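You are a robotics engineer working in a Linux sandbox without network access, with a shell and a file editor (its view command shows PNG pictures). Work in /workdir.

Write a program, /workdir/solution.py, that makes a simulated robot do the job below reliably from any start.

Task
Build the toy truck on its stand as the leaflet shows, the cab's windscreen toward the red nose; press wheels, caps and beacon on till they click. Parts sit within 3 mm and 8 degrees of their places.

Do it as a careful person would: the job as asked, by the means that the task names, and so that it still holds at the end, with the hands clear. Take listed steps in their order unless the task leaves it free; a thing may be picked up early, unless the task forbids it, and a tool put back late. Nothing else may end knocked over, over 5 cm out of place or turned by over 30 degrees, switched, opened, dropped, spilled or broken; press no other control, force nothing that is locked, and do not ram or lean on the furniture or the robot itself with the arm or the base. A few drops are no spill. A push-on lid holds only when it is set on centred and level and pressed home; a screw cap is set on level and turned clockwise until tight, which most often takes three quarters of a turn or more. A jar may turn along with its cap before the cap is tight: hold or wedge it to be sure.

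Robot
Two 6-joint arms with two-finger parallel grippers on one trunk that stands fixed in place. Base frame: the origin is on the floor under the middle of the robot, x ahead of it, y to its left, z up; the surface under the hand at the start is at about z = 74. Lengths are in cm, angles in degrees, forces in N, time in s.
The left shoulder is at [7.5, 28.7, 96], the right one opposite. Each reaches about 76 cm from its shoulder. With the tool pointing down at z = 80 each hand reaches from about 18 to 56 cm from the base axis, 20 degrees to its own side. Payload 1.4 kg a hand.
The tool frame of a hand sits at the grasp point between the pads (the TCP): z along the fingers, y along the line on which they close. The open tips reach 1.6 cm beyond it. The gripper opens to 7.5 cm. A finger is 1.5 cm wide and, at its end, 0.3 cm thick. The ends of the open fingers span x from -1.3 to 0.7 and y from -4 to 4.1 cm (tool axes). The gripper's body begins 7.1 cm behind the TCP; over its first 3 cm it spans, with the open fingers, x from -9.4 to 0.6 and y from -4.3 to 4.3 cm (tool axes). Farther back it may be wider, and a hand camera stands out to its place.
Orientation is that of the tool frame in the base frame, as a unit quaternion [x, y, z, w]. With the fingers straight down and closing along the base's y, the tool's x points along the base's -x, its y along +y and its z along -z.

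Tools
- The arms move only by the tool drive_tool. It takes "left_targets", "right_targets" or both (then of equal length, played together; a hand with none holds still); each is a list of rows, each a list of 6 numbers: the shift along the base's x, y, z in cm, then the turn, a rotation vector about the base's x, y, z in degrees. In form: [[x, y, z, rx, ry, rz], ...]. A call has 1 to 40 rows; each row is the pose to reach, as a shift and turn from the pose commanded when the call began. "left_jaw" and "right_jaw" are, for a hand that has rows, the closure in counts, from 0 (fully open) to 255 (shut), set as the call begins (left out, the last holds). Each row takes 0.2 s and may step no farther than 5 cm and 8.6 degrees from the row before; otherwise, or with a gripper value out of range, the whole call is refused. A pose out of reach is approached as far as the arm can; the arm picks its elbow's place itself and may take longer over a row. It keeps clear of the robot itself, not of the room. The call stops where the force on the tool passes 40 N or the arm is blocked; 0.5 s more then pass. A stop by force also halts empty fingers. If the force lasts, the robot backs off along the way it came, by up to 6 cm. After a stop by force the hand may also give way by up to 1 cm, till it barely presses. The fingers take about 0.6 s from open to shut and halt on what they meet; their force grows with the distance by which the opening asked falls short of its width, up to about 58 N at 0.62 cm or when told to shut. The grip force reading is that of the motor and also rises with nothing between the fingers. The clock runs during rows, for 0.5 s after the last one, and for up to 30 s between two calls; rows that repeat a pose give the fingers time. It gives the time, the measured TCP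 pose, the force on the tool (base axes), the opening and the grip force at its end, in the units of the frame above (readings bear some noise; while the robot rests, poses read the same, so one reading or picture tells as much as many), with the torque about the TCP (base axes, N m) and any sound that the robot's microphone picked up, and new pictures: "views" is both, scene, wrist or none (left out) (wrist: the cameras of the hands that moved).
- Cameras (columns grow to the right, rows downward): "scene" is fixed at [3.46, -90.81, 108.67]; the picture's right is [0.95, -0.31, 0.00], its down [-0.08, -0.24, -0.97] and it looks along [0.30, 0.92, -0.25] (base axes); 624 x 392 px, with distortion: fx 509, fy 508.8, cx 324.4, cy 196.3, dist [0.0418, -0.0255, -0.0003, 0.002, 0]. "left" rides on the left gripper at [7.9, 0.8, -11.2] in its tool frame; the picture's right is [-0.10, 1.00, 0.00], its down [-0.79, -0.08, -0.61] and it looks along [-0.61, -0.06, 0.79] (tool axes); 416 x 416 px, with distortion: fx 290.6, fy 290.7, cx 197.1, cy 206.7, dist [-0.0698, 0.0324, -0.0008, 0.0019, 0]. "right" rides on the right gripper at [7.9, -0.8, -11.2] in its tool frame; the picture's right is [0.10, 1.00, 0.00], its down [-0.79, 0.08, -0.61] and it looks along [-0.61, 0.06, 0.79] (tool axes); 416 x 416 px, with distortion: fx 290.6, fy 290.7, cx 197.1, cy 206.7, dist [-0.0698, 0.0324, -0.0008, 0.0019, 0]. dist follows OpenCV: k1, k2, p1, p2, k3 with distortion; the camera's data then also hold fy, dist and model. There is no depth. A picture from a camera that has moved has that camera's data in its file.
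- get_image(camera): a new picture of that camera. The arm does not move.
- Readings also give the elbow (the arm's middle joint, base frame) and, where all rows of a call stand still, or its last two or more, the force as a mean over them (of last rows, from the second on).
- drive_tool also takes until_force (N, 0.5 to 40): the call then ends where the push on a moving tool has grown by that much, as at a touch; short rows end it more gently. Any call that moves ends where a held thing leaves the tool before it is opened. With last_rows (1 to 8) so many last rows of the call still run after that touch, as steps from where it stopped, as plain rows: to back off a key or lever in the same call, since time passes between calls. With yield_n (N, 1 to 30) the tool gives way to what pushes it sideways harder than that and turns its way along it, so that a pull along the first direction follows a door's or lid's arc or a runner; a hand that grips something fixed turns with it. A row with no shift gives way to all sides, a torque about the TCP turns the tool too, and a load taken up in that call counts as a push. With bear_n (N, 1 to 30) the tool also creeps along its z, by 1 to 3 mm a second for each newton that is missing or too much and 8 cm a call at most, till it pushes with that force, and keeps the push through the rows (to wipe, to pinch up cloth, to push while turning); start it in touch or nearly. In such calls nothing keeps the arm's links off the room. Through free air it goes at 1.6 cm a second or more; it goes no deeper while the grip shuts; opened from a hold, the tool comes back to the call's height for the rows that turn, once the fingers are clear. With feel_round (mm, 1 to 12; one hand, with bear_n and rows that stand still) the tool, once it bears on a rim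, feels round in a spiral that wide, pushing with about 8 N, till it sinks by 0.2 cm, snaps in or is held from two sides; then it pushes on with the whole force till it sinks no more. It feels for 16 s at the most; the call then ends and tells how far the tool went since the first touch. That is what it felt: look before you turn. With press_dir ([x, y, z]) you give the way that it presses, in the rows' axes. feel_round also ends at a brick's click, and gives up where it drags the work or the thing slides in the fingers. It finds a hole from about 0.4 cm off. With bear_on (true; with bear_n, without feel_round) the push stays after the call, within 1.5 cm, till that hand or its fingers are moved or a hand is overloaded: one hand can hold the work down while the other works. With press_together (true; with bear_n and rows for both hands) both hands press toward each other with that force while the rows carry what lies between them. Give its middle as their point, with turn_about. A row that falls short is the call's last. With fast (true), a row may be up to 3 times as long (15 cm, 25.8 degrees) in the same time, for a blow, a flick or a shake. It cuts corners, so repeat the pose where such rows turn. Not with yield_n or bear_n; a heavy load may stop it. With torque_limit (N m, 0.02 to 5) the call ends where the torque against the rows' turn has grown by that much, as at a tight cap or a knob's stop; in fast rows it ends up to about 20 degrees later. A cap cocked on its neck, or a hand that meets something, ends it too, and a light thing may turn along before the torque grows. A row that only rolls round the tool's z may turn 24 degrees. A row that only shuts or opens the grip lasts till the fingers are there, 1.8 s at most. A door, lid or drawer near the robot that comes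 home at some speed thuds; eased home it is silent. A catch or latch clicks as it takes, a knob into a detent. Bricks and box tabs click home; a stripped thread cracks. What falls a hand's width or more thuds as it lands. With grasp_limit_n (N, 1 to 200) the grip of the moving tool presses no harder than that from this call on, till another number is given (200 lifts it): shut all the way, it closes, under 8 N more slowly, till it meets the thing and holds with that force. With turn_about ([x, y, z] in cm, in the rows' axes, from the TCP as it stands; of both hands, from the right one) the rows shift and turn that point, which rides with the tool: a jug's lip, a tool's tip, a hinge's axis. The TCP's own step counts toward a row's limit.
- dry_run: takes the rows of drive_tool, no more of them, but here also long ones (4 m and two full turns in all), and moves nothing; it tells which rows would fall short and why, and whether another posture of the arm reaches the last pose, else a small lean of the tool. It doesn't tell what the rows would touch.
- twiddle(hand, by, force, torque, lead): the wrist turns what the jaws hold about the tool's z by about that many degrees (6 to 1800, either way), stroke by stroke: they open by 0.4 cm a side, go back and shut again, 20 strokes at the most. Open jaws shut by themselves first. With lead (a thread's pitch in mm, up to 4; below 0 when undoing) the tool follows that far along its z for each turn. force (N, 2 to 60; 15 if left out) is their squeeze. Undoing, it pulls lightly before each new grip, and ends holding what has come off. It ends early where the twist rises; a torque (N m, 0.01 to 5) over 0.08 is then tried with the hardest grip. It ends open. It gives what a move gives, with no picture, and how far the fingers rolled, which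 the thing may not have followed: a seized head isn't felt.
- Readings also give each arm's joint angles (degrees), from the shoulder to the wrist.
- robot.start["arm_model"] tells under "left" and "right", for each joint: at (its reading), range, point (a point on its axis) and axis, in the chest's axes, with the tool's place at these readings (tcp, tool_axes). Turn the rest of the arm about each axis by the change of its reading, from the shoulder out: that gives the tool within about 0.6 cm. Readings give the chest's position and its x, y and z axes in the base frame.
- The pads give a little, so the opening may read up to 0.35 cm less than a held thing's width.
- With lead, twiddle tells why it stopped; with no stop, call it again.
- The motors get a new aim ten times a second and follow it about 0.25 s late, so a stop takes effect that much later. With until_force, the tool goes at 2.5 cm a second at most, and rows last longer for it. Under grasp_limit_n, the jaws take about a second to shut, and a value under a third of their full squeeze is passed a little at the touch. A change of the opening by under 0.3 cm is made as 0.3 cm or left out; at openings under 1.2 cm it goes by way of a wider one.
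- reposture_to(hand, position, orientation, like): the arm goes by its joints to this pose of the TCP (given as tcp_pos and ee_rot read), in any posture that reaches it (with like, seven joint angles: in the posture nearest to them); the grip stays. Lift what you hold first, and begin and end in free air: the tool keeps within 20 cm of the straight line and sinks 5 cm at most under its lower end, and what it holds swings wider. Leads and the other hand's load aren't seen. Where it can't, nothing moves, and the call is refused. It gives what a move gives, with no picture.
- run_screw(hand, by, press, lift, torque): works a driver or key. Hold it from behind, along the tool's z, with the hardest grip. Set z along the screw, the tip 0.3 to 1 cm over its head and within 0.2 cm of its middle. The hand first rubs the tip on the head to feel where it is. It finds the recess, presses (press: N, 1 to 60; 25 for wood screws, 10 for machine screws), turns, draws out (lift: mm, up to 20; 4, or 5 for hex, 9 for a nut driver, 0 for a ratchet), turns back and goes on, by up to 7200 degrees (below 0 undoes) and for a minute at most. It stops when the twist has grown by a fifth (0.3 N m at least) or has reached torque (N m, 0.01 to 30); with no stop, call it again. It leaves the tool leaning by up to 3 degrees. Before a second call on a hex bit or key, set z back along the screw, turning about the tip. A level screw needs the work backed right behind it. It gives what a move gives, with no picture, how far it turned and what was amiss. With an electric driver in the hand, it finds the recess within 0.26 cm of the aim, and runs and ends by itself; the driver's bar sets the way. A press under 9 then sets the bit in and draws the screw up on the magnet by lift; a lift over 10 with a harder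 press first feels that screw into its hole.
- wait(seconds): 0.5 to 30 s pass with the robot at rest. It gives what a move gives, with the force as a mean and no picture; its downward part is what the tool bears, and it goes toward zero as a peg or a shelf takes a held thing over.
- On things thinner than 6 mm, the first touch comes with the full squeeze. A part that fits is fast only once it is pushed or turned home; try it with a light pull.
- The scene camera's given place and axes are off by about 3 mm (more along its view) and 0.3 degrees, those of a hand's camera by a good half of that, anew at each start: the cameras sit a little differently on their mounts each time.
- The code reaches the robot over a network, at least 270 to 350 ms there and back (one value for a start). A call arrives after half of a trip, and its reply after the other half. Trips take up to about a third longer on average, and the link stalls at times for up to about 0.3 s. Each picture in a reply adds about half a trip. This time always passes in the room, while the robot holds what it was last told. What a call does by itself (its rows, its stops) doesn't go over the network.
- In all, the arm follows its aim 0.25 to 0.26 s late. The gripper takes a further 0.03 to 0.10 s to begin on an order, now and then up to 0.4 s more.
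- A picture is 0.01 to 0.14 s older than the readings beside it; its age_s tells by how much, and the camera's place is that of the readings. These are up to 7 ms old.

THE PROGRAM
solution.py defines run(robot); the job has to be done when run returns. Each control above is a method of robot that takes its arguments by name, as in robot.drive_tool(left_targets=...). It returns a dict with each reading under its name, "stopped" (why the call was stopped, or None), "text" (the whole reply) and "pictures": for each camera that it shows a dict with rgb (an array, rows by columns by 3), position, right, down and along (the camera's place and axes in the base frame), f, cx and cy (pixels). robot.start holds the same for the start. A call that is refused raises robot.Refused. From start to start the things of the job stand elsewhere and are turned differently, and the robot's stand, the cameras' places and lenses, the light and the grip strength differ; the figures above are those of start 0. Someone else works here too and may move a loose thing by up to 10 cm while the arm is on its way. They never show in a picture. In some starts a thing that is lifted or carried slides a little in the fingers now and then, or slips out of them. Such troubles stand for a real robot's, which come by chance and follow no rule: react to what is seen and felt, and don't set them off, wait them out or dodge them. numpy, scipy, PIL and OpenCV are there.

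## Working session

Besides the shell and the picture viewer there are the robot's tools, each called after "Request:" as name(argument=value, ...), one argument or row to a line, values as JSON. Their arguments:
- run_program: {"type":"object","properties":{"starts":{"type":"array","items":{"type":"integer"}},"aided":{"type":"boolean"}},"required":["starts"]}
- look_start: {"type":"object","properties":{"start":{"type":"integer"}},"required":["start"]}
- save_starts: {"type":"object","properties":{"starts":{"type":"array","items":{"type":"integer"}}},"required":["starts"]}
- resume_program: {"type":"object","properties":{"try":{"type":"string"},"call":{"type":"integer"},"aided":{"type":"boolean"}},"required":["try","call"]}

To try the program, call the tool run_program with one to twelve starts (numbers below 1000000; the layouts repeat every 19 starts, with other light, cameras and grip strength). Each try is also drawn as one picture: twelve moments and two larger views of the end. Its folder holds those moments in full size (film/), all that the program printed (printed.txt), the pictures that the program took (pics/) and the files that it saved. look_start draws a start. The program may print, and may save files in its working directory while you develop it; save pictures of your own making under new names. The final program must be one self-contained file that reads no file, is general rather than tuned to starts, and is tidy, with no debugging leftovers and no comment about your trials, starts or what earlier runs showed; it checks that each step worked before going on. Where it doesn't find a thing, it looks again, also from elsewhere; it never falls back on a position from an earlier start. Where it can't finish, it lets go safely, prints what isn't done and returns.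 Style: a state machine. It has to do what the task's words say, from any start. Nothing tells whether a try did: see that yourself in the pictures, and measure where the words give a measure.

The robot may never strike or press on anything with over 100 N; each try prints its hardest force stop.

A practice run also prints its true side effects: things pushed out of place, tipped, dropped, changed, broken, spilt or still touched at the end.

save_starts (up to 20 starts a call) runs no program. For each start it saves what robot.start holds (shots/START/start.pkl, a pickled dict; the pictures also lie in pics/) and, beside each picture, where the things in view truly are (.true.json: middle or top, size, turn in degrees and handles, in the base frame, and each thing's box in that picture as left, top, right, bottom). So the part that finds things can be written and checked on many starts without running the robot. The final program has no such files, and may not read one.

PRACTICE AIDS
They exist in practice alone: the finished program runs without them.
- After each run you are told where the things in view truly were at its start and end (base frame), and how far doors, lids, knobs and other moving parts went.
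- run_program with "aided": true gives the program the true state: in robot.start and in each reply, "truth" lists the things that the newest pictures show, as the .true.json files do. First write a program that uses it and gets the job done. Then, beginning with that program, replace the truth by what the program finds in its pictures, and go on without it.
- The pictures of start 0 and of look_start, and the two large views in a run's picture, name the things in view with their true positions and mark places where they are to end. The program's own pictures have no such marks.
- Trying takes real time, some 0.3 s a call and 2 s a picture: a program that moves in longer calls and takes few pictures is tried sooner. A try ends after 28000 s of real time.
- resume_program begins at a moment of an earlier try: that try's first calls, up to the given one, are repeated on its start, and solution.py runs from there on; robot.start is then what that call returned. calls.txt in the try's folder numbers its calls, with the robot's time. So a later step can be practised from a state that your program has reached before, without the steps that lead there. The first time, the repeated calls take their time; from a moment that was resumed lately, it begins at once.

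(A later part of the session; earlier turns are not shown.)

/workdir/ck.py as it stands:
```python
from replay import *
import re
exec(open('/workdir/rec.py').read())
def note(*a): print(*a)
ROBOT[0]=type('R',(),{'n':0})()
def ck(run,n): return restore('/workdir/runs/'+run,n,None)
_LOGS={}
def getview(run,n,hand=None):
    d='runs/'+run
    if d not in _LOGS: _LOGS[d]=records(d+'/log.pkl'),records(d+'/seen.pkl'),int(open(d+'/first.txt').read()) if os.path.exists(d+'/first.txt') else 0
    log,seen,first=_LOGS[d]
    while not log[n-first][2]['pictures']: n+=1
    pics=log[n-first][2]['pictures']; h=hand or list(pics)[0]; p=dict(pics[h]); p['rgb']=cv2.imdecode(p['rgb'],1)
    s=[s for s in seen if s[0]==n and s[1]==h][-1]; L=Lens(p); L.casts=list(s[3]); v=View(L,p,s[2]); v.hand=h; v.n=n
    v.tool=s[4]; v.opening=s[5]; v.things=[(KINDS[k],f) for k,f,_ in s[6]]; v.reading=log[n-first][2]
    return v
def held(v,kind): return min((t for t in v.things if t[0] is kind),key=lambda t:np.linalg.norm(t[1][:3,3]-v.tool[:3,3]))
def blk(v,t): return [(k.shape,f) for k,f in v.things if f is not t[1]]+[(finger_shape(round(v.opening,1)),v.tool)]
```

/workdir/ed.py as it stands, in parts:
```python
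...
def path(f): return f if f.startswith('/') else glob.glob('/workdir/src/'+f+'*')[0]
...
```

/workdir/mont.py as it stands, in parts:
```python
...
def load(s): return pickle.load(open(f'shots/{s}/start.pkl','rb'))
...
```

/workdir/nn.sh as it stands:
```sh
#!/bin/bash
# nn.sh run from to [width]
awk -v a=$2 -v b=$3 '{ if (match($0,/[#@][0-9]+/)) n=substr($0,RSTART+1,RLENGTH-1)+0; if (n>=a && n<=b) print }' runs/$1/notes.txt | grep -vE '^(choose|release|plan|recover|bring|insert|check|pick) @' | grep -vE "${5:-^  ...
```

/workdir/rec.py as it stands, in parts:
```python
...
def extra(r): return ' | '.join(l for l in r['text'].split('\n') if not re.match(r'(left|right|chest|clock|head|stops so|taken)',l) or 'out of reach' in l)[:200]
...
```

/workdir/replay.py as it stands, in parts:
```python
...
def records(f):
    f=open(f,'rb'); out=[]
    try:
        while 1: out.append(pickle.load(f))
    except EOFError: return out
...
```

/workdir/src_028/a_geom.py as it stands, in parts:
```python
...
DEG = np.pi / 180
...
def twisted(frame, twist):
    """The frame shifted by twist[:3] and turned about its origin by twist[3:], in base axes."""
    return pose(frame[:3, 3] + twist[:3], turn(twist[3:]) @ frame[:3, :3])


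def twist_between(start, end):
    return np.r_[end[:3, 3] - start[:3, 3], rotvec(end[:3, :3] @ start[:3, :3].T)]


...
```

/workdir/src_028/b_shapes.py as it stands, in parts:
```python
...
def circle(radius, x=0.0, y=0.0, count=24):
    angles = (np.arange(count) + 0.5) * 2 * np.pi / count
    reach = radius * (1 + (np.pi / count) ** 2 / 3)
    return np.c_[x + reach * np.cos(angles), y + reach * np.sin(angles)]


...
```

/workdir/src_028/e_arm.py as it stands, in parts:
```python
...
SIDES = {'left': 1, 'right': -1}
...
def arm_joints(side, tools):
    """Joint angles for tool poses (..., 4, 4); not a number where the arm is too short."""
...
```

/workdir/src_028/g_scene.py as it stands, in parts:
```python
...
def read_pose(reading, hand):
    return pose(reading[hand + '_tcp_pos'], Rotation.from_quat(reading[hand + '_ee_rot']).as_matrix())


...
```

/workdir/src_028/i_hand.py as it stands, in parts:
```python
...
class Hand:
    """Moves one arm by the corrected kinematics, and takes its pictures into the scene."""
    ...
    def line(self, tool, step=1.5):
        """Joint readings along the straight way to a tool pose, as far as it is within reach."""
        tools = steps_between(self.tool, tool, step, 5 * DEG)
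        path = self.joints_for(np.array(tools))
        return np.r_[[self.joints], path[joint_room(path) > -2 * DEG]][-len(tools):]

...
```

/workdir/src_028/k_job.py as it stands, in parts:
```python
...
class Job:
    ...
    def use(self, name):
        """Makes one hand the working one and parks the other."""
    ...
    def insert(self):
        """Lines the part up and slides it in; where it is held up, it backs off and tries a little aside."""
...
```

```bash
cd /workdir && cat src/h_room.py
```

```text
# ---------------------------------------------------------------- keeping clear

OPEN = 7.5
CRUISE = MAT_LEVEL + 5.5
HIGH_JOINTS = np.array([0, 0, 95, 75, 90, 0]) * DEG
REST_JOINTS = np.array([-35, -5, 98, 77, 90, 0]) * DEG
DECK_RESTS = Shape([box(-7, 7, -2, 2, -1.4, -0.45, 'any')], step=0.5)


def arm_balls(side, joints):
    """Balls (x, y, z, radius) that cover an arm from its shoulder to its fingertips."""
    points, _, tool = arm_chain(side, joints)
    knee = points[2] + (points[3] - points[2]) * 0.2
    stretches = [(points[1], points[2], 5.0, 6), (knee, points[3], 5.0, 6), (points[3], points[4], 4.0, 3)]
    balls = [np.c_[np.linspace(a, b, count), np.full(count, radius)] for a, b, radius, count in stretches]
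    hand = np.array([[-4.4, 0, -13, 3.5], [-4.4, 0, -8, 5], [-6.5, 3.5, -6.5, 3.3], [-6.5, -3.5, -6.5, 3.3],
                     [-1.5, 3.5, -6, 3.3], [-1.5, -3.5, -6, 3.3], [-1.2, 2, -1.5, 3], [-1.2, -2, -1.5, 3],
                     [3, 0, -13, 2], [8.5, 0, -12.3, 2.8]])
    return np.concatenate(balls + [np.c_[apply(tool, hand[:, :3]), hand[:, 3]]])


def ball_gap(some, others):
    return (np.linalg.norm(some[:, None, :3] - others[:, :3], axis=2) - some[:, 3:] - others[:, 3]).min()


class Room:
    """What one hand must keep clear of, as things now lie.

    If alone, the other arm is taken to be at rest; if wary, a missing part is taken to lie anywhere on the truck.
    """

    FAR = 1.5

    def __init__(self, scene, hand, without=(), alone=False, wary=False):
        self.scene, self.hand, self.side = scene, hand, SIDES[hand]
        self.items = [(PLATFORM, np.eye(4))]
        self.walls = list(self.items)
        for thing in scene.things:
            if thing not in without and scene.holder(thing) != hand:
                self.items.append((thing.shape, scene.frame(thing)))
        if scene.mat:
            self.items.append((DECK_RESTS, scene.frame(scene.mat) @ ON_RESTS))
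        if wary and scene.missing:
            top = 0.7 + 2 * scene.missing.shape.half.max()
            self.items.append((Shape([box(-10, 10, -4.5, 4.5, 0, top, 'any')], step=1.0), scene.frame(scene.lead)))
        if scene.leaflet:
            self.walls.append((LEAFLET.shape, scene.frame(scene.leaflet)))
        elif scene.chassis:
            self.walls += [(LEAFLET.shape, scene.frame(scene.chassis) @ pose((x, 13, -3))) for x in (-8, 8)]
            self.items += self.walls[1:]
        self.backs = [inverse(frame) for _, frame in self.items]
        self.middles = np.array([apply(frame, shape.middle) for shape, frame in self.items])
        self.radii = np.array([shape.radius for shape, _ in self.items])
        self.cloud = np.concatenate([apply(frame, shape.cloud) for shape, frame in self.items])
        other = 'left' if hand == 'right' else 'right'
        self.other_arm = arm_balls(-self.side, REST_JOINTS if alone else scene.belief.joints[other])
        self.apart = min(5.5, ball_gap(arm_balls(self.side, scene.belief.joints[hand]), self.other_arm) - 0.3)

    def gap(self, shape, frame, floor=True):
        """The distance, up to FAR, between a shape at this pose and all things, the table among them."""
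        points = apply(frame, shape.cloud)
        gap = min(self.FAR, points[:, 2].min() - TABLE_LEVEL) if floor else self.FAR
        near = np.linalg.norm(self.middles - apply(frame, shape.middle), axis=1) < self.radii + shape.radius + gap
        for index in np.flatnonzero(near):
            other = self.items[index][0]
            local = other.near(apply(self.backs[index], points), gap)
            if len(local):
                gap = min(gap, other.distance(local).min())
            if gap < -0.2:
                return gap
        local = shape.near(apply(inverse(frame), self.cloud), gap)
        return min(gap, shape.distance(local).min()) if len(local) else gap

    def arm_fits(self, joints, spare=1.5):
        """Whether the arm's links are clear of the table, the leaflet, the robot and the other arm."""
        balls = arm_balls(self.side, joints)
        links = balls[6:15]
        if (links[:, 2] - links[:, 3]).min() < MAT_LEVEL + 3:
            return False
        if any((shape.distance(apply(inverse(frame), links[:, :3])) < links[:, 3]).any() for shape, frame in self.walls):
            return False
        mount = [[*(SHOULDER * [1, self.side, 1] + up * EZ), 6.5] for up in (-8, -4, 0, 3)]
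        return (ball_gap(balls, self.other_arm) > self.apart + spare
                and ball_gap(balls[15:], np.r_[mount, balls[:5]]) > 0.25 + spare / 2)

    def in_view(self, tool, point):
        """Whether neither the robot nor the leaflet stands between the hand's camera and a point."""
        eye = apply(tool, self.scene.mounts[self.hand][:3, 3])
        return not any(shape.hides(apply(inverse(frame), eye), apply(inverse(frame), [point]), 0.7, 3)[0]
                       for shape, frame in self.walls)

    def hand_gap(self, tool, opening, load=None):
        """The least distance of the hand, and of a load (shape, pose in the tool), from all things."""
        gap = self.gap(hand_shape(self.side, round(opening, 1)), tool)
        return min(gap, self.gap(load[0], tool @ load[1])) if load and gap > 0 else gap

    def lowest(self, tool, opening, load):
        points = apply(tool, hand_shape(self.side, round(opening, 1)).corners)
        return min(points[:, 2].min(), apply(tool @ load[1], load[0].corners)[:, 2].min() if load else np.inf)

    def route(self, start, end, opening, load=None, margin=1.0):
        """Joint readings that lead from start to end clear of everything, or None.

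        Far from both ends the way runs higher than any part that may lie unseen on the mat.
        """
        belief = self.scene.belief
        ends = belief.tool_at(self.hand, np.array([start, end]))
        slack = np.array([min(self.hand_gap(tool, opening, load), margin) - 0.2 for tool in ends])
        lows = np.array([self.lowest(tool, opening, load) for tool in ends])

        def clear(a, b):
            path = between(self.side, a, b, 1.5, 5 * DEG)
            tools = belief.tool_at(self.hand, path)
            for index in np.argsort(np.arange(len(path)) % 4):
                away = tools[index, :3, 3] - ends[:, :3, 3]
                needed = min(margin, *(slack + 0.15 * (np.linalg.norm(away, axis=1) - 3.5).clip(0)))
                height = min(CRUISE - 1, *(lows - 0.7 + 0.6 * np.linalg.norm(away[:, :2], axis=1)))
                if (self.lowest(tools[index], opening, load) < height or not self.arm_fits(path[index], 0)
                        or self.hand_gap(tools[index], opening, load) < needed):
                    return False
            return True

        def raised(joints, level):
            """A stop straight above these joint readings, with the hand's lowest point at a level."""
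            tool = belief.tool_at(self.hand, joints)
            height = level - self.lowest(tool, opening, load)
            stop = belief.joints_near(self.hand, shifted(tool, height * EZ))
            return stop if height > 0.1 and joint_room(stop) > 0 else joints

        def arch(low, high, via=None):
            """Stops over both ends, and between them so that the way does not sag."""
            levels = np.maximum(lows, CRUISE) + [low, high]
            first, last = raised(start, levels[0]), raised(end, levels[1])
            shares = (0.25, 0.5, 0.75) if np.linalg.norm(last - first) > 30 * DEG else ()
            middle = [raised(first + share * (last - first), np.interp(share, [0, 1], levels)) for share in shares]
            return [first, *(middle if via is None else [via]), last]

        def detours():
            yield []
            for low, high in ((0, 0), (3, 0), (0, 3), (3, 3), (7, 3), (3, 7), (7, 7), (12, 12)):
                yield arch(low, high)
            for height in (3, 8, 14):
                yield arch(height, height, HIGH_JOINTS)
            chance = np.random.default_rng(0)
            for _ in range(25):
                via = (start + end) / 2 + chance.normal(size=6) * [0.4, 0.3, 0.4, 0.4, 0.4, 0.6] - [0, 0.3, 0, 0, 0, 0]
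                if joint_room(via) > 0:
                    yield arch(4, 4, via)

        for detour in detours():
            legs = [(a, b) for a, b in zip([start] + detour, detour + [end]) if a is not b]
            if all(clear(a, b) for a, b in legs):
                path = np.concatenate([[start]] + [between(self.side, a, b, 4.0, 7.5 * DEG) for a, b in legs])
                return eased(self.side, path)
        return None


class Relief:
    """The height of everything in a room over a grid on the floor."""

    CELL, CORNER, SIZE = 0.2, np.array([0.0, -75.0]), np.array([475, 750])

    def __init__(self, room):
        self.heights = np.full(self.SIZE, TABLE_LEVEL, np.float32)
        for shape, frame in room.items:
            for solid in shape.solids:
                corners = apply(frame, solid.corners)
                low, high = self.cells(corners.min(axis=0) - 0.3), self.cells(corners.max(axis=0) + 0.3) + 1
                window = slice(low[0], high[0]), slice(low[1], high[1])
                x, y = self.CORNER[:, None, None] + self.CELL * np.mgrid[window]
                self.heights[window] = np.maximum(self.heights[window], solid.top(frame, x, y, 0.05))

    def cells(self, points):
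        return np.clip((points[..., :2] - self.CORNER) / self.CELL + 0.5, 0, self.SIZE - 1).astype(int)

    def above(self, points):
        """How high each point is over what lies under it."""
        cells = self.cells(points)
        return points[..., 2] - self.heights[cells[..., 0], cells[..., 1]]


def eased(side, path):
    """The steps of a path after its first point, made shorter near its end and held at its sharp turns."""
    points = arm_chain(side, path)[2][:, :3, 3]
    steps, result = np.diff(points, axis=0), []
    for index, step in enumerate(steps):
        if index and min(np.linalg.norm(steps[index - 1:index + 1], axis=1)) > 0.7 and angle_between(steps[index - 1], step) > 45 * DEG:
            result.append(path[index])
        near = np.linalg.norm(points[index + 1] - points[-1]) < 3
        result += list(between(side, path[index], path[index + 1], 1.5, 4 * DEG)) if near else [path[index + 1]]
    return np.array(result)


def between(side, start, end, shift, angle):
    """Even steps of the joints from start to end, in none of which the tool goes farther than this."""
    tools = arm_chain(side, np.linspace(start, end, 9))[2]
    shifts = np.linalg.norm(np.diff(tools[:, :3, 3], axis=0), axis=1)
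    angles = np.arccos(np.clip(((tools[1:, :3, :3] * tools[:-1, :3, :3]).sum(axis=(1, 2)) - 1) / 2, -1, 1))
    count = int(np.ceil(8 * max(shifts.max() / shift, angles.max() / angle, 1e-6)))
    return np.linspace(start, end, count + 1)[1:]
```

```bash
cd /workdir && export OMP_NUM_THREADS=1 OPENBLAS_NUM_THREADS=1 && cat > t104.py <<'E'
# commanded vs read joints for all calls
from ck import *
import glob
out=[]
for d in sorted(glob.glob('runs/02[1358]_start*')):
    log=records(d+'/log.pkl')
    cmd={h:read_pose(log[0][2],h) for h in SIDES}
    for n,(name,kw,r) in enumerate(log):
        if name!='drive_tool': continue
        h='left' if 'left_targets' in kw else 'right'
        prev=None
        for m in range(n-1,-1,-1):
            if h+'_tcp_pos' in log[m][2]: prev=log[m][2]; break
        row=np.array(kw[h+'_targets'][-1])*[1,1,1,DEG,DEG,DEG]
        aim=twisted(cmd[h],row)
        read=read_pose(r,h)
        reached=not r['stopped'] and 'out of reach' not in r['text']
        lag=twist_between(read,aim)*reached
        touching=len(kw[h+'_targets'])>0
        cmd[h]=twisted(read,np.clip(lag,-2*Hand.LAG,2*Hand.LAG)) if np.abs(lag[:3]).max()>3 else (aim if reached else read)
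        qa=arm_joints(SIDES[h],aim)/DEG; qr=arm_joints(SIDES[h],read)/DEG
        out.append((d,n,h,qa,qr,np.array(r[h+'_joint angles']),bool(r['stopped']),np.array(r[h+'_ft_force']),np.array(r[h+'_ft_torque'])))
        cmd[h]=twisted(read,np.clip(lag,-Hand.LAG,Hand.LAG))
pickle.dump(out,open('t104.pkl','wb'))
print(len(out))
E
time python3 t104.py
```

```text
24703
real	0m9.770s
user	0m7.018s
sys	0m2.478s
```

```bash
cd /workdir && cat > t105.py <<'E'
import pickle,numpy as np
np.set_printoptions(precision=0,suppress=True,linewidth=200)
o=pickle.load(open('t104.pkl','rb'))
Q=np.array([x[4] for x in o]); A=np.array([x[3] for x in o])
import matplotlib; matplotlib.use('Agg'); import matplotlib.pyplot as P
f,ax=P.subplots(1,3,figsize=(18,6))
e=np.abs(A-Q)[:,3:].max(1); bad=e>3.5
for a,(i,j) in zip(ax,[(5,3),(4,3),(5,4)]):
    a.plot(Q[:,i],Q[:,j],'.',ms=2); a.plot(Q[bad,i],Q[bad,j],'r.'); a.set_xlabel(i); a.set_ylabel(j)
P.savefig('v/a.png',dpi=70)
for x in [x for x,b in zip(o,bad) if b][:40]: print(x[0][5:],x[1],x[2][0],x[3],x[4],x[6],x[7])
E
python3 t105.py 2>&1 | tail -45
```

```text
Traceback (most recent call last):
  File "/workdir/t105.py", line 5, in <module>
    import matplotlib; matplotlib.use('Agg'); import matplotlib.pyplot as P
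    ^^^^^^^^^^^^^^^^^
ModuleNotFoundError: No module named 'matplotlib'
```

```bash
cd /workdir && cat > t105.py <<'E'
import pickle,numpy as np,cv2
np.set_printoptions(precision=0,suppress=True,linewidth=200)
o=pickle.load(open('t104.pkl','rb'))
Q=np.array([x[4] for x in o]); A=np.array([x[3] for x in o])
e=np.abs(A-Q)[:,3:].max(1); bad=e>3.5
ims=[]
for (i,j) in [(5,3),(4,3),(5,4)]:
    im=np.full((560,560,3),255,np.uint8)
    c={3:0,4:90,5:0}
    f=lambda q:(int(280+2.2*(q[i]-c[i])),int(280-2.2*(q[j]-c[j])))
    for v in range(-120,121,30):
        cv2.line(im,(int(280+2.2*v),0),(int(280+2.2*v),560),(220,220,220)); cv2.line(im,(0,int(280+2.2*v)),(560,int(280+2.2*v)),(220,220,220))
        cv2.putText(im,str(v+c[i]),(int(280+2.2*v),555),0,.35,(0,0,0)); cv2.putText(im,str(v+c[j]),(0,int(280-2.2*v)),0,.35,(0,0,0))
    for q in Q:
        if np.isfinite(q).all(): cv2.circle(im,f(q),1,(200,100,0),-1)
    for q in Q[bad]:
        if np.isfinite(q).all(): cv2.circle(im,f(q),3,(0,0,255),-1)
    ims.append(im)
cv2.imwrite('v/a.png',np.hstack(ims))
print(bad.sum())
for x in [x for x,b in zip(o,bad) if b][:30]: print(x[0][5:],x[1],x[2][0],x[3],x[4],x[6],x[7])
E
python3 t105.py 2>&1 | tail -45
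```

```text
25
021_start20 474 r [ 30.  57.  49.  76.  90. -61.] [ 23.  57.  49.  76.  90. -69.] True [-1. -0. -0.]
021_start21 73 l [ 8. 65. 44. 82. 97. 80.] [ 8. 66. 44. 78. 96. 80.] False [ 2.  0. -2.]
021_start21 80 l [ 42.  16. 136. -12. 113.  30.] [ 42.  15. 134.  -7. 113.  30.] False [0. 0. 1.]
021_start21 81 l [ 42.  21. 138. -17. 113.  30.] [ 42.  20. 136. -13. 113.  30.] False [-0. -0.  2.]
021_start21 82 l [ 41.  24. 139. -22. 112.  29.] [ 42.  23. 138. -18. 113.  30.] False [-1.  0.  2.]
021_start21 325 l [72. 56. 62. 57. 89. 70.] [72. 58. 63. 54. 89. 70.] False [-2.  4.  0.]
021_start23 330 r [  41.   56.   51.   75.   87. -100.] [ 21.  19. 113.  50.  88. -15.] True [0. 0. 0.]
021_start25 119 l [10. 58. 47. 71. 80. 68.] [  5.  55.  58.  63. 101. -77.] True [-5. -0.  0.]
023_start30 316 l [-17.  50.  93.  36.  47.  95.] [-12.  27. 116.  -3.  72.  10.] True [-1. -1.  1.]
023_start30 632 l [  8.  12. 143.  -3.  92.   7.] [28. 31. 94. 27. 95. 14.] True [ 1. -1. -1.]
023_start32 478 r [37. 62. 37. 68. 97. 38.] [29. 41. 77. 48. 97. 35.] True [1. 0. 0.]
023_start33 10 r [-10.  60.  35.  80.  89. -12.] [-10.  59.  36.  77.  89. -12.] False [-8.  1. -1.]
023_start33 624 r [37. 63. 32. 74. 92. 12.] [37. 64. 35. 70. 90. 12.] False [5. 3. 0.]
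023_start33 641 r [ 39.  59.  51.  57.  86. -23.] [ 39.  60.  48.  61.  87. -23.] False [ 1.  1. 18.]
023_start33 674 r [ 38.  64.  31.  75.  87. -24.] [ 38.  63.  35.  71.  87. -23.] False [-5. -4. -0.]
023_start33 861 l [-43.  43.  73.  62.  92.  -0.] [-30.  46.  69.  57.  83. -15.] True [ 3. -3.  0.]
023_start37 45 r [ 35.  58.  51.  71.  85. -53.] [ 55.  50.  63.  65.  86. -53.] True [ 1. -1. -0.]
025_start40 321 l [72. 56. 57. 61. 89. 66.] [72. 57. 60. 57. 89. 66.] False [-1.  1.  1.]
028_start63 47 l [ 13.  55.  80.  64. 118. -50.] [ -6.  42.  81.  61.  73. -71.] True [-1. -1.  0.]
028_start71 220 r [ 18.  76.  28.  83.  64. 105.] [ 18.  73.  33.  75.  64. 105.] False [-6. -2. -2.]
028_start71 221 r [ 18.  78.  27.  82.  66. 105.] [ 18.  78.  28.  72.  65. 105.] False [-34.  -9.  -4.]
028_start71 223 r [ 18.  78.  26.  75.  66. 105.] [ 18.  78.  29.  70.  65. 106.] True [-1. -1. -3.]
028_start71 224 r [ 18.  70.  40.  63.  65. 106.] [ 18.  78.  29.  70.  65. 107.] True [-6. -3. -5.]
028_start71 492 r [-31.  76.  36.  84.  82.  11.] [-32.  76.  36.  77.  81.  11.] False [-9.  8. -1.]
028_start71 495 r [-11.  61.  59.  61. 116. -10.] [ -9.  61.  60.  68. 119.  -4.] False [-0. -1.  1.]
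```

View /workdir/v/a.png

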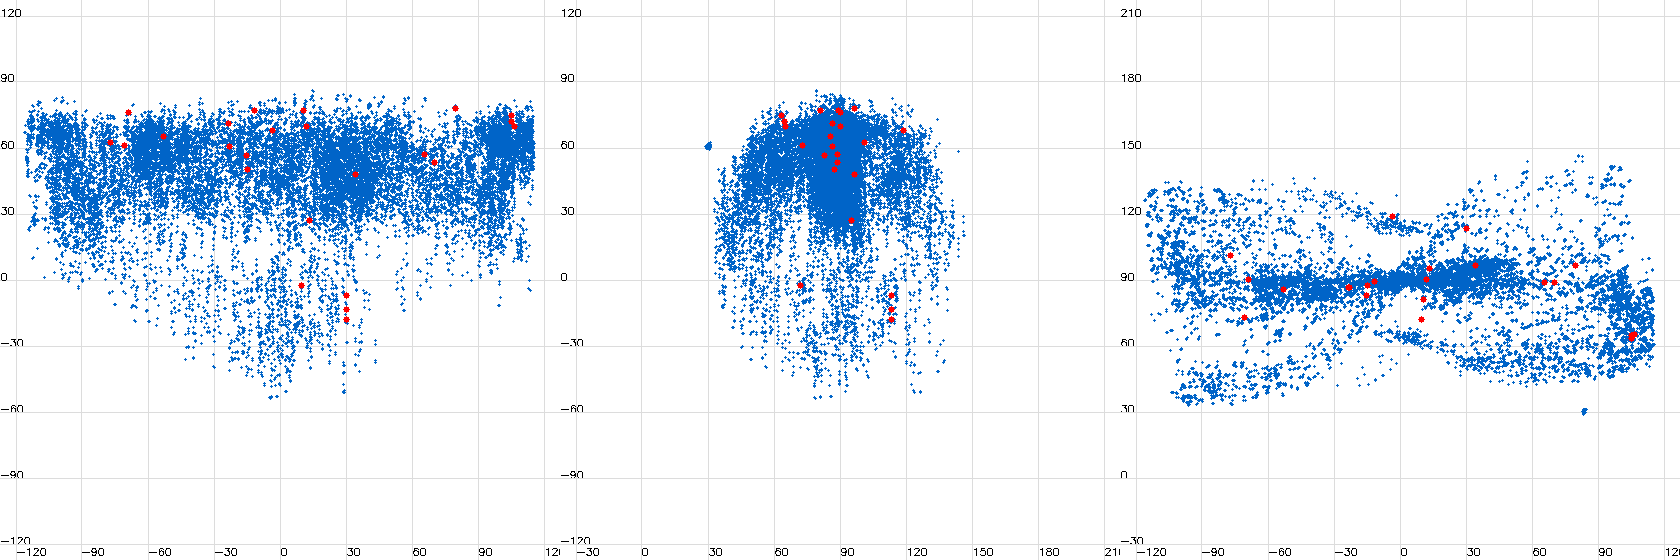

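```bash
cd /workdir && cat > t106.py <<'E'
import pickle,numpy as np,cv2
np.set_printoptions(precision=1,suppress=True,linewidth=200)
o=pickle.load(open('t104.pkl','rb'))
Q=np.array([x[4] for x in o]); A=np.array([x[3] for x in o]); F=np.array([np.linalg.norm(x[7]) for x in o])
for lo in range(56,80,2):
    m=(Q[:,1]>=lo)&(Q[:,1]<lo+2)
    if m.any(): print(lo,m.sum(),'F med %.1f max %.1f'%(np.median(F[m]),F[m].max()),'err',np.nanmedian(np.abs(A-Q)[m],axis=0))
for x in o:
    if x[4][1]>72.5: print(x[0][5:],x[1],x[2][0],x[3],x[4],x[6],x[7],x[8])
E
python3 t106.py 2>&1 | tail -70; python3 - <<'E'
import sys; sys.path.insert(0,'/workdir')
from ck import *
log=records('runs/028_start71/log.pkl')
print(log[0][2]['arm_model']['right'])
E
```

```text
028_start104 566 l [ 14.9  72.6  32.6  63.6  52.4 104.1] [ 14.7  72.6  33.1  62.9  52.4 103.8] False [-2.4  0.4 -1.2] [ 0. -0.  0.]
028_start104 567 l [ 14.8  73.1  37.2  58.2  52.2 104.5] [ 14.7  73.7  36.   59.   52.3 104.3] False [-4.6  0.3  0.2] [ 0.1 -0.   0. ]
028_start104 571 l [ 14.7  73.2  39.1  55.9  51.7 104.2] [ 14.6  73.2  38.7  56.4  51.6 104.5] False [-0.2 -1.   1.6] [0.1 0.  0.1]
028_start104 572 l [ 14.7  73.2  39.1  55.9  51.7 104.2] [ 14.6  72.8  39.5  55.7  51.6 104.5] False [-0.9  0.   0.1] [0. 0. 0.]
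028_start62 415 l [ 60.3  73.2  33.6  71.5  93.2 -97.1] [ 60.3  73.1  34.2  71.3  92.8 -97.4] False [ 3.4 -4.9 -1.8] [-0.  0. -0.]
028_start62 416 l [ 60.2  74.7  32.5  70.9  93.2 -96.2] [ 60.2  74.6  32.6  71.2  92.8 -96.4] False [-3.6  4.7  1.2] [ 0.  0. -0.]
028_start62 417 l [ 60.2  74.7  32.5  70.9  93.2 -96.2] [ 60.2  74.   33.9  70.1  92.9 -96.3] False [ 1.9 -5.8  2. ] [0.  0.1 0. ]
028_start63 323 r [ 15.2  72.   34.8  68.   50.9 100.5] [ 15.3  72.6  33.2  69.1  51.3 100.5] False [-4.2 -1.6  0.3] [-0. -0.  0.]
028_start63 324 r [ 15.3  73.7  37.1  63.8  50.6 100.6] [ 15.3  73.5  36.4  64.5  51.3 100.6] False [-0.8 -0.1  0.8] [-0.   0.   0.1]
028_start63 325 r [ 15.2  74.   37.1  63.9  49.9 100.7] [ 15.2  73.8  36.9  64.   50.5 100.6] False [-3.1 -0.9  0. ] [-0.  0. -0.]
028_start63 326 r [ 15.1  74.   36.8  64.   49.8 100.7] [ 15.1  74.9  34.4  65.5  50.2 100.4] False [-2.1  0.3  1.2] [-0.  0.  0.]
028_start63 327 r [ 15.1  73.9  37.1  63.9  49.7 100.8] [ 15.2  74.8  34.9  65.2  50.2 100.4] False [3.1 0.7 0.3] [ 0.  0. -0.]
028_start63 328 r [ 15.1  74.3  37.9  62.6  49.6 100.8] [ 15.2  74.8  36.4  63.6  50.2 100.6] False [-3.8 -0.4  1.2] [-0. -0. -0.]
028_start63 329 r [ 15.1  74.8  38.1  62.   49.6 100.8] [ 15.1  75.4  36.4  63.1  50.2 100.5] False [-4.8 -1.1  0. ] [-0.  0.  0.]
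028_start63 330 r [ 15.1  74.8  38.1  62.   49.6 100.8] [ 15.1  75.4  36.1  63.3  50.4 100.5] False [ 0.1 -0.9  0.3] [0. 0. 0.]
028_start63 331 r [ 15.1  73.7  32.4  68.8  50.4 100.4] [ 15.   74.9  30.8  69.6  50.2 100.4] False [ 2.6  0.7 -2.4] [ 0. -0.  0.]
028_start63 337 l [  65.1   72.8   42.7   54.8  111.8 -105.4] [  65.1   72.6   42.7   55.3  111.7 -104.9] False [0.  2.5 0.9] [-0.   0.   0.1]
028_start63 338 l [  65.1   72.8   42.7   54.8  111.8 -105.4] [  65.1   72.7   42.6   55.   111.8 -105. ] False [-2.3  4.8  1.4] [ 0. -0.  0.]
028_start63 458 r [ 16.6  73.   34.3  67.9  59.  103. ] [ 16.7  72.8  34.6  67.8  59.5 103. ] False [-6.3 -1.8  0.5] [-0.1 -0.1 -0. ]
028_start63 459 r [ 16.7  73.5  35.1  66.7  59.1 102.9] [ 16.7  73.4  35.2  66.6  59.5 103. ] False [-4.1 -1.2  0.1] [-0.  -0.1  0. ]
028_start63 460 r [ 16.7  73.4  35.8  66.1  58.9 103. ] [ 16.7  73.1  36.2  65.9  59.5 103.2] False [0.3 0.3 1.5] [-0. -0.  0.]
028_start63 461 r [ 16.6  73.4  35.8  66.1  58.9 103. ] [ 16.7  73.6  35.6  66.   59.1 103. ] False [-4.9 -1.4 -0.8] [-0.1 -0.1  0. ]
028_start63 462 r [ 16.6  73.4  35.8  66.1  58.9 103. ] [ 16.6  73.4  35.8  65.9  59.2 103. ] False [-0.9 -0.5 -0.1] [ 0.1  0.  -0. ]
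028_start68 169 l [ 18.1  73.1  33.9  67.7  67.4 111.3] [ 18.2  72.9  33.7  67.7  68.3 111.6] False [-4.3  0.4  0.6] [ 0. -0.  0.]
028_start68 170 l [ 17.9  73.   34.5  67.5  67.  111.1] [ 18.1  73.7  32.7  68.7  67.7 111.4] False [0.  0.3 1.4] [0.1 0.1 0. ]
028_start68 171 l [ 17.9  72.9  36.5  65.4  66.8 111. ] [ 18.   73.7  34.8  66.3  67.3 111.3] False [ 3.8 -1.9  1. ] [0.1 0.  0. ]
028_start68 172 l [ 17.8  73.   36.8  65.   66.6 110.9] [ 17.9  72.8  37.   64.7  66.4 111.2] False [ 6.7 -0.9  1.9] [ 0.1 -0.   0. ]
028_start68 173 l [ 17.8  73.   36.8  65.   66.6 110.9] [ 17.9  72.9  37.   64.6  66.4 111.1] False [ 1.  -0.7  0.6] [-0.   0.1 -0. ]
028_start68 195 l [17.4 71.9 34.4 56.8 92.9 17.9] [17.3 72.9 32.6 57.9 92.9 17.7] False [ 4.  -1.8 -0.7] [ 0.  0. -0.]
028_start68 229 r [28.8 72.2 38.3 39.5 96.3 37. ] [28.7 72.8 37.6 40.2 96.3 36.5] False [-0.7 -0.2 -1.6] [0. 0. 0.]
028_start68 233 r [28.7 76.4 28.9 46.6 95.3 37.1] [28.8 77.7 26.2 48.7 95.6 37.1] False [ 5.9  3.3 -0.9] [-0.   0.1 -0. ]
028_start68 234 r [28.6 73.9 34.5 42.1 95.2 37. ] [28.6 74.7 33.3 43.3 95.4 37.2] False [ 1.3  1.  -0.8] [ 0.   0.  -0.1]
028_start68 415 r [ 11.6  74.1  38.5  64.8  79.7 113.6] [ 11.5  74.   37.9  65.5  79.7 113.6] False [-1.4  0.5  0.8] [-0.  0. -0.]
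028_start68 416 r [ 11.6  74.1  38.5  64.8  79.7 113.6] [ 11.6  73.9  38.2  65.3  79.9 113.6] False [-1.6  0.   1.7] [-0.  0. -0.]
028_start68 444 r [ 43.7  73.5  34.4  67.4 126.6 -98.3] [ 43.8  72.6  35.8  66.8 126.9 -98.5] False [ 0.6 -0.2  0.6] [-0.  0.  0.]
028_start68 445 r [ 43.7  74.   35.4  65.7 126.5 -98.2] [ 43.7  73.   36.7  65.2 127.  -98.5] False [-0.2  0.2  0.5] [-0.1  0.  -0. ]
028_start68 446 r [ 43.7  74.1  35.6  65.6 126.4 -98.1] [ 43.7  72.6  38.2  64.  126.9 -98.5] False [ 1.5  2.4 -0.1] [-0.  0.  0.]
028_start68 447 r [ 43.7  74.   35.6  65.6 126.3 -98.1] [ 43.7  72.8  37.9  64.1 126.5 -98.2] False [3.7 3.5 0.4] [0.  0.1 0. ]
028_start68 448 r [ 43.7  74.   35.6  65.6 126.3 -98.1] [ 43.7  73.   37.3  64.7 126.4 -98.3] False [-2.4 -2.3 -0.4] [-0. -0. -0.]
028_start70 410 r [12.6 73.4 52.5 60.1 30.1 83.9] [12.6 73.1 52.6 60.5 29.  83.5] False [-3.9 -1.   2.8] [-0.1  0.  -0. ]
028_start70 414 r [12.8 72.2 52.4 61.4 30.7 83.8] [12.7 72.7 52.2 61.6 30.3 83.2] False [-1.   0.  -0.6] [0. 0. 0.]
028_start70 415 r [12.8 72.  52.5 61.3 30.8 84. ] [12.8 72.7 51.5 62.2 30.3 83.2] False [ 2.2 -0.7 -0.5] [ 0. -0. -0.]
028_start70 416 r [12.8 72.9 52.6 60.1 30.9 84.1] [12.8 73.3 51.8 60.9 29.4 83.3] False [-0.5 -1.6  3.4] [-0. -0.  0.]
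028_start70 421 r [12.6 72.4 53.9 59.2 30.9 84.2] [12.7 72.6 53.2 59.9 29.4 84. ] False [ 4.4 -0.9  2.5] [-0.1  0.   0. ]
028_start70 428 r [12.7 72.9 52.7 60.  30.4 84. ] [12.7 73.  52.1 60.7 29.7 84. ] False [ 2.  -0.9  3.8] [-0.1  0.   0. ]
028_start70 433 r [12.5 72.5 53.7 59.6 30.8 83.9] [12.6 72.8 52.6 60.9 30.1 83.5] False [-4.5 -1.8  3.9] [-0.1  0.  -0. ]
028_start71 220 r [ 18.   75.7  28.4  83.   64.4 105.4] [ 17.9  73.3  33.2  74.5  63.6 105.2] False [-5.9 -1.9 -1.8] [ 0.2 -0.5  0. ]
028_start71 221 r [ 18.2  77.7  26.7  81.7  65.7 105.5] [ 18.2  77.6  28.   72.1  64.8 105.3] False [-33.9  -9.4  -4. ] [ 0.4 -1.2  0. ]
028_start71 222 r [ 18.2  78.3  25.8  75.2  65.6 105.4] [ 18.4  77.6  27.9  72.5  65.2 105.9] False [ 0.8  0.6 -3.6] [ 0.4 -1.1  0. ]
028_start71 223 r [ 18.2  78.3  25.7  75.3  65.6 105.4] [ 18.3  77.9  29.4  69.8  65.4 106.5] True [-0.9 -1.  -3.3] [ 0. -0.  0.]
028_start71 224 r [ 17.9  70.4  39.5  63.3  64.6 106. ] [ 18.2  77.6  29.   70.   65.4 106.6] True [-6.4 -2.6 -5. ] [ 0.1 -0.  -0.1]
028_start71 492 r [-31.4  75.6  36.   83.6  81.7  11.2] [-31.6  75.8  35.7  77.2  81.2  10.8] False [-9.4  7.6 -1. ] [-0.5 -0.9 -0. ]
028_start71 493 r [-31.6  76.7  33.6  80.   80.8  10.8] [-31.6  75.7  36.6  77.2  81.3  10.9] False [-3.1  2.8 -1.9] [-0.3 -0.6  0. ]
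028_start71 494 r [-32.1  74.3  33.   77.4  80.4  10.2] [-32.   74.8  31.5  75.7  81.4  10.6] False [-0.1  0.6 -2.2] [-0.4 -0.7  0. ]
028_start73 438 r [ 30.5  72.1  37.7  53.9  57.8 111.6] [ 30.4  73.   36.3  54.7  57.6 111.3] False [ 6.   2.2 -0.5] [-0.  0.  0.]
028_start73 445 r [ 30.7  72.5  36.8  54.6  58.4 111.7] [ 30.7  73.1  35.2  55.7  58.1 111.5] False [-0.7 -0.9  1.1] [0. 0. 0.]
028_start73 446 r [ 30.6  72.6  36.8  54.7  58.4 111.8] [ 30.5  72.8  36.1  55.2  58.  111.6] False [0.7 0.  1. ] [ 0. -0.  0.]
028_start73 447 r [ 30.5  72.5  36.8  54.6  58.6 111.8] [ 30.6  72.8  36.5  54.7  58.3 111.9] False [3.2 1.5 0.1] [0.1 0.  0. ]
028_start73 448 r [ 30.6  72.9  37.6  53.4  58.5 111.8] [ 30.5  73.1  37.1  53.8  58.2 111.9] False [-6.6 -2.9  0.8] [ 0.  -0.1 -0. ]
028_start73 449 r [ 30.6  72.9  38.2  52.9  58.6 111.9] [ 30.5  73.8  36.   54.2  57.9 111.8] False [2.6 0.8 2.2] [-0.1  0.  -0. ]
028_start73 450 r [ 30.6  72.8  38.4  52.7  58.6 111.8] [ 30.5  73.3  37.1  53.5  58.1 111.7] False [-6.1 -2.7 -0.3] [ 0.1 -0.  -0. ]
028_start73 451 r [ 30.6  72.8  38.4  52.7  58.6 111.8] [ 30.5  73.   38.3  53.   58.4 111.7] False [ 5.9  3.  -0.8] [0. 0. 0.]
028_start74 349 r [ 25.5  74.3  33.4  64.5  56.3 103.4] [ 25.5  74.8  32.2  65.7  56.7 103.1] False [-4.4 -2.7 -0.2] [-0. -0.  0.]
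028_start74 350 r [ 25.4  73.4  35.1  63.4  56.2 103.4] [ 25.4  72.8  36.   63.2  56.5 103.2] False [-6.6 -2.6  0.7] [ 0.  -0.1  0. ]
028_start74 351 r [ 25.5  73.3  35.1  63.3  56.2 103.5] [ 25.6  73.1  35.2  63.7  56.6 103.3] False [-2.9 -1.  -0.7] [-0. -0.  0.]
028_start74 352 r [ 25.6  73.2  35.4  63.2  56.2 103.6] [ 25.5  72.6  36.8  62.7  56.5 103.1] False [ 4.8  0.8 -0.5] [-0.1 -0.   0. ]
028_start74 353 r [ 25.6  73.2  34.9  63.5  56.2 103.6] [ 25.6  72.6  35.8  63.5  56.4 103.3] False [1.1 0.3 0.4] [0.  0.  0.1]
028_start74 354 r [ 25.7  73.7  36.2  61.9  56.3 103.6] [ 25.6  73.   37.3  61.7  56.5 103.3] False [3.1 0.2 0.3] [-0.  0. -0.]
028_start74 355 r [ 25.6  73.8  36.9  61.   56.3 103.6] [ 25.6  73.2  37.2  61.4  56.5 103.4] False [-0.7 -0.7  1.4] [-0.  0.  0.]
028_start74 356 r [ 25.6  73.8  36.9  61.   56.3 103.6] [ 25.6  73.2  37.3  61.1  56.5 103.5] False [-5.1 -2.   0.8] [ 0. -0.  0.]
{'at': [26.11, 7.19, 0.0, 96.53, 76.01, 89.77, 25.89], 'range': [[-148.0, 173.0], [-88.0, 118.0], [0.0, 0.0], [2.0, 175.0], [-88.0, 88.0], [2.0, 178.0], [-118.0, 118.0]], 'point': [[6.0, -30.0, -4.09], [7.79, -29.12, 0.0], [7.79, -29.12, 0.0], [10.76, -27.66, 26.19], [33.41, -16.56, 26.21], [36.99, -14.81, 18.83], [33.45, -16.53, 15.28]], 'axis': [[0.0, 0.0, 1.0], [-0.4401, 0.8979, 0.0], [0.0, 0.0, 0.0], [-0.4401, 0.8979, 0.0], [-0.4401, 0.8979, 0.0], [-0.8979, -0.4401, -0.0048], [0.0025, 0.0057, -1.0]], 'slides': [False, False, False, False, False, False, False], 'tcp': [29.09, -16.47, 2.17], 'tool_axes': [[-1.0, -0.0038, -0.0025], [-0.0039, 1.0, 0.0057], [0.0025, 0.0057, -1.0]]}
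```

```bash
cd /workdir && export OMP_NUM_THREADS=1 OPENBLAS_NUM_THREADS=1 && ./nn.sh 028_start71 484 500 170; python3 - <<'E'
import sys; sys.path.insert(0,'/workdir')
from ck import *
log=records('runs/028_start71/log.pkl')
for n in list(range(218,226))+list(range(489,497)):
    nm,kw,r=log[n]
    print(n,np.array(r['right_tcp_pos']),np.array(r['right_joint angles']),r['right_grip_width'],len(kw.get('right_targets',[])),np.array(kw.get('right_targets',[[0]])[-1]),extra(r))
E
python3 show.py 028_start71 4 0.8 - 219 220 491 492
```

```text
 I mouth cap #484 off [0.02 -0.03 0.98] ang 0.1 F [-2. 2. 0.] w 1.15 
 I adv #485 off [-0.05 0.02 0.32] ang 0.2 F [1. -1. 1.] w 1.15 
 I adv #486 off [-0.08 0.03 0.13] ang 0.3 F [0. 1. 1.] w 1.15 
 I push #487 None [-0. -0. -18.] [-0.06 -0.09 -0.36] 
 I push #488 None [-0. -0. -28.] [-0.04 -0.1 -0.27] 
 SETBACK @488 insert: the cap did not click
put_down @489 cap right
 I adv #492 off [48.77 -5.35 -6.26] ang 15.5 F [-8. -9. -1.] w 1.15 
study @494 cap right
 move cap right w 1.3 cost 1.3 z [-0.08 0.02 -1.] [-0.02 0.08 -1.] from [45. -48.5 74.7] to [49.4 0.2 80.7] seat
 I jaws #500 1.18 57.5 
218 [50.6  -2.59 85.58] [30.2 63.1  0.  35.9 69.4 95.9 42.2] 4.77 28 [  0.26  -0.67  -0.8    6.18   4.69 -89.5 ] 
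219 [51.92 -3.81 83.85] [ 17.6  68.1   0.   39.1  75.8  64.  104.6] 3.07 26 [  1.26  -1.12  -1.8   21.95  36.47 -72.36] 
220 [53.26 -3.   81.95] [ 17.9  73.6   0.   32.7  74.8  63.6 105.2] 3.07 6 [-0.53  0.06 -2.01 -1.63  3.74  0.  ] 
221 [54.79 -2.42 80.28] [ 18.3  77.3   0.   28.5  71.8  64.8 105.3] 3.07 6 [-0.88 -0.26 -1.38 -2.4   3.07  0.27] 
222 [54.74 -2.4  80.27] [ 18.4  77.5   0.   28.   72.4  65.3 105.9] 0.0 3 [0. 0. 0. 0. 0. 0.] 
223 [55.15 -2.46 79.33] [ 18.3  78.    0.   29.   70.   65.4 106.5] 2.56 3 [0. 0. 0. 0. 0. 0.] stopped in row 1 (right hand): the force on the tool passed its limit at 40 N (the readings are from after the stop); the commanded pose is now the measured one
224 [55.31 -2.45 79.72] [ 18.3  78.    0.   28.3  70.5  65.6 106.5] 2.56 6 [ 0.4  -0.04  2.48  1.96 -3.65  0.14] stopped in row 5 (right hand): the force on the tool passed its limit at 40 N (the readings are from after the stop); the commanded pose is now the measured one
225 [49.73 -5.94 86.55] [ 20.9  30.4   0.  103.1  15.3  81.4  92.7] 2.56 10 [ -5.7   -3.54   6.09  -8.13 -35.86  10.71] 
489 [48.28  2.27 84.93] [ 50.1  57.    0.   59.9  55.8 118.6 -98.4] 1.15 6 [ 0.2   0.1   2.21 -0.34  0.5   0.2 ] 
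490 [ 47.57 -42.53  83.46] [-16.7  62.    0.   45.2  79.3  87.9  -8.8] 1.15 23 [  -1.17  -44.65   -1.75   32.12   -1.96 -153.59] 
491 [ 44.09 -49.38  78.19] [-31.5  71.    0.   42.2  79.   81.2  10.9] 1.15 12 [ -3.84  -6.53  -5.09   5.76   7.27 -35.08] 
492 [ 45.87 -50.61  76.3 ] [-31.6  75.7   0.   35.9  77.   81.3  10.9] 1.15 3 [-0.01 -0.16 -1.05  0.4   1.65  0.38] 
493 [ 45.54 -50.43  76.13] [-31.6  75.8   0.   36.4  77.3  81.3  10.9] 1.82 3 [0. 0. 0. 0. 0. 0.] 
494 [ 48.06 -52.39  78.24] [-32.   74.8   0.   31.6  75.6  81.4  10.6] 1.82 7 [ 1.61 -1.39  1.88 -2.66 -5.08  0.04] 
495 [ 45.4  -44.88  80.63] [ -9.4  60.6   0.   60.3  68.3 118.7  -3.5] 1.82 18 [  0.43   5.47   1.25 -32.07  13.42  42.19] 
496 [ 44.92 -48.82  82.42] [-23.5  38.3   0.   88.7  41.2  86.3 -40.1] 1.82 18 [ -0.35  -3.78   1.77  25.92 -20.31  23.33] 
```

View /workdir/v/a.png

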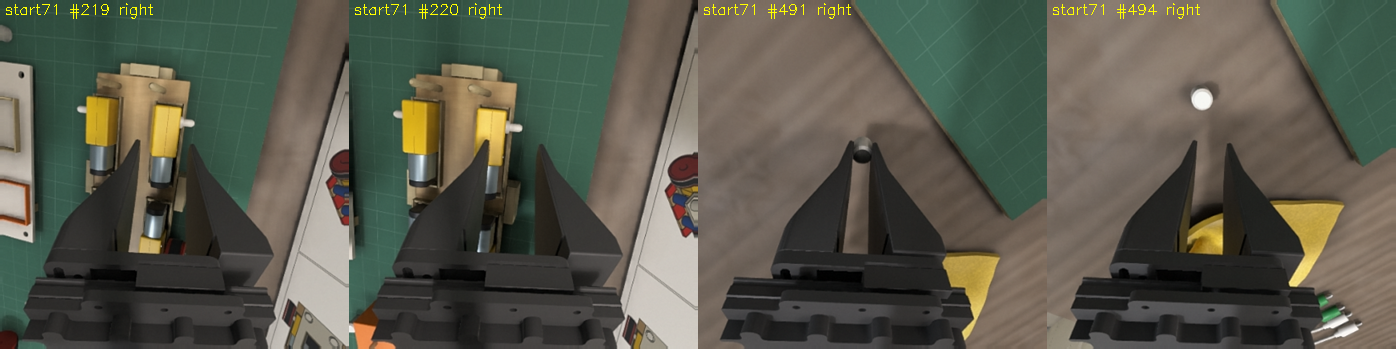

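```bash
cd /workdir && ls runs/028_start71 runs/028_start71/film | head -40; python3 - <<'E'
import cv2,glob
fs=sorted(glob.glob('/workdir/runs/028_start71/film/*'))
a=[cv2.imread(f) for f in fs[2:6]]
print([x.shape for x in a])
import numpy as np
im=np.vstack([np.hstack(a[:2]),np.hstack(a[2:])])
s=1400/im.shape[1]
cv2.imwrite('/workdir/v/a.png',cv2.resize(im,None,fx=s,fy=s))
E
```

```text
runs/028_start71:
calls.txt
ck
film
film.png
log.pkl
notes.txt
pics
printed.txt
seen.pkl
solution.py

runs/028_start71/film:
00_0s.png
01_61s.png
02_100s.png
03_176s.png
04_283s.png
05_395s.png
06_618s.png
07_805s.png
08_994s.png
09_1234s.png
10_1454s.png
11_1780s.png
[(400, 640, 3), (400, 640, 3), (400, 640, 3), (400, 640, 3)]
```

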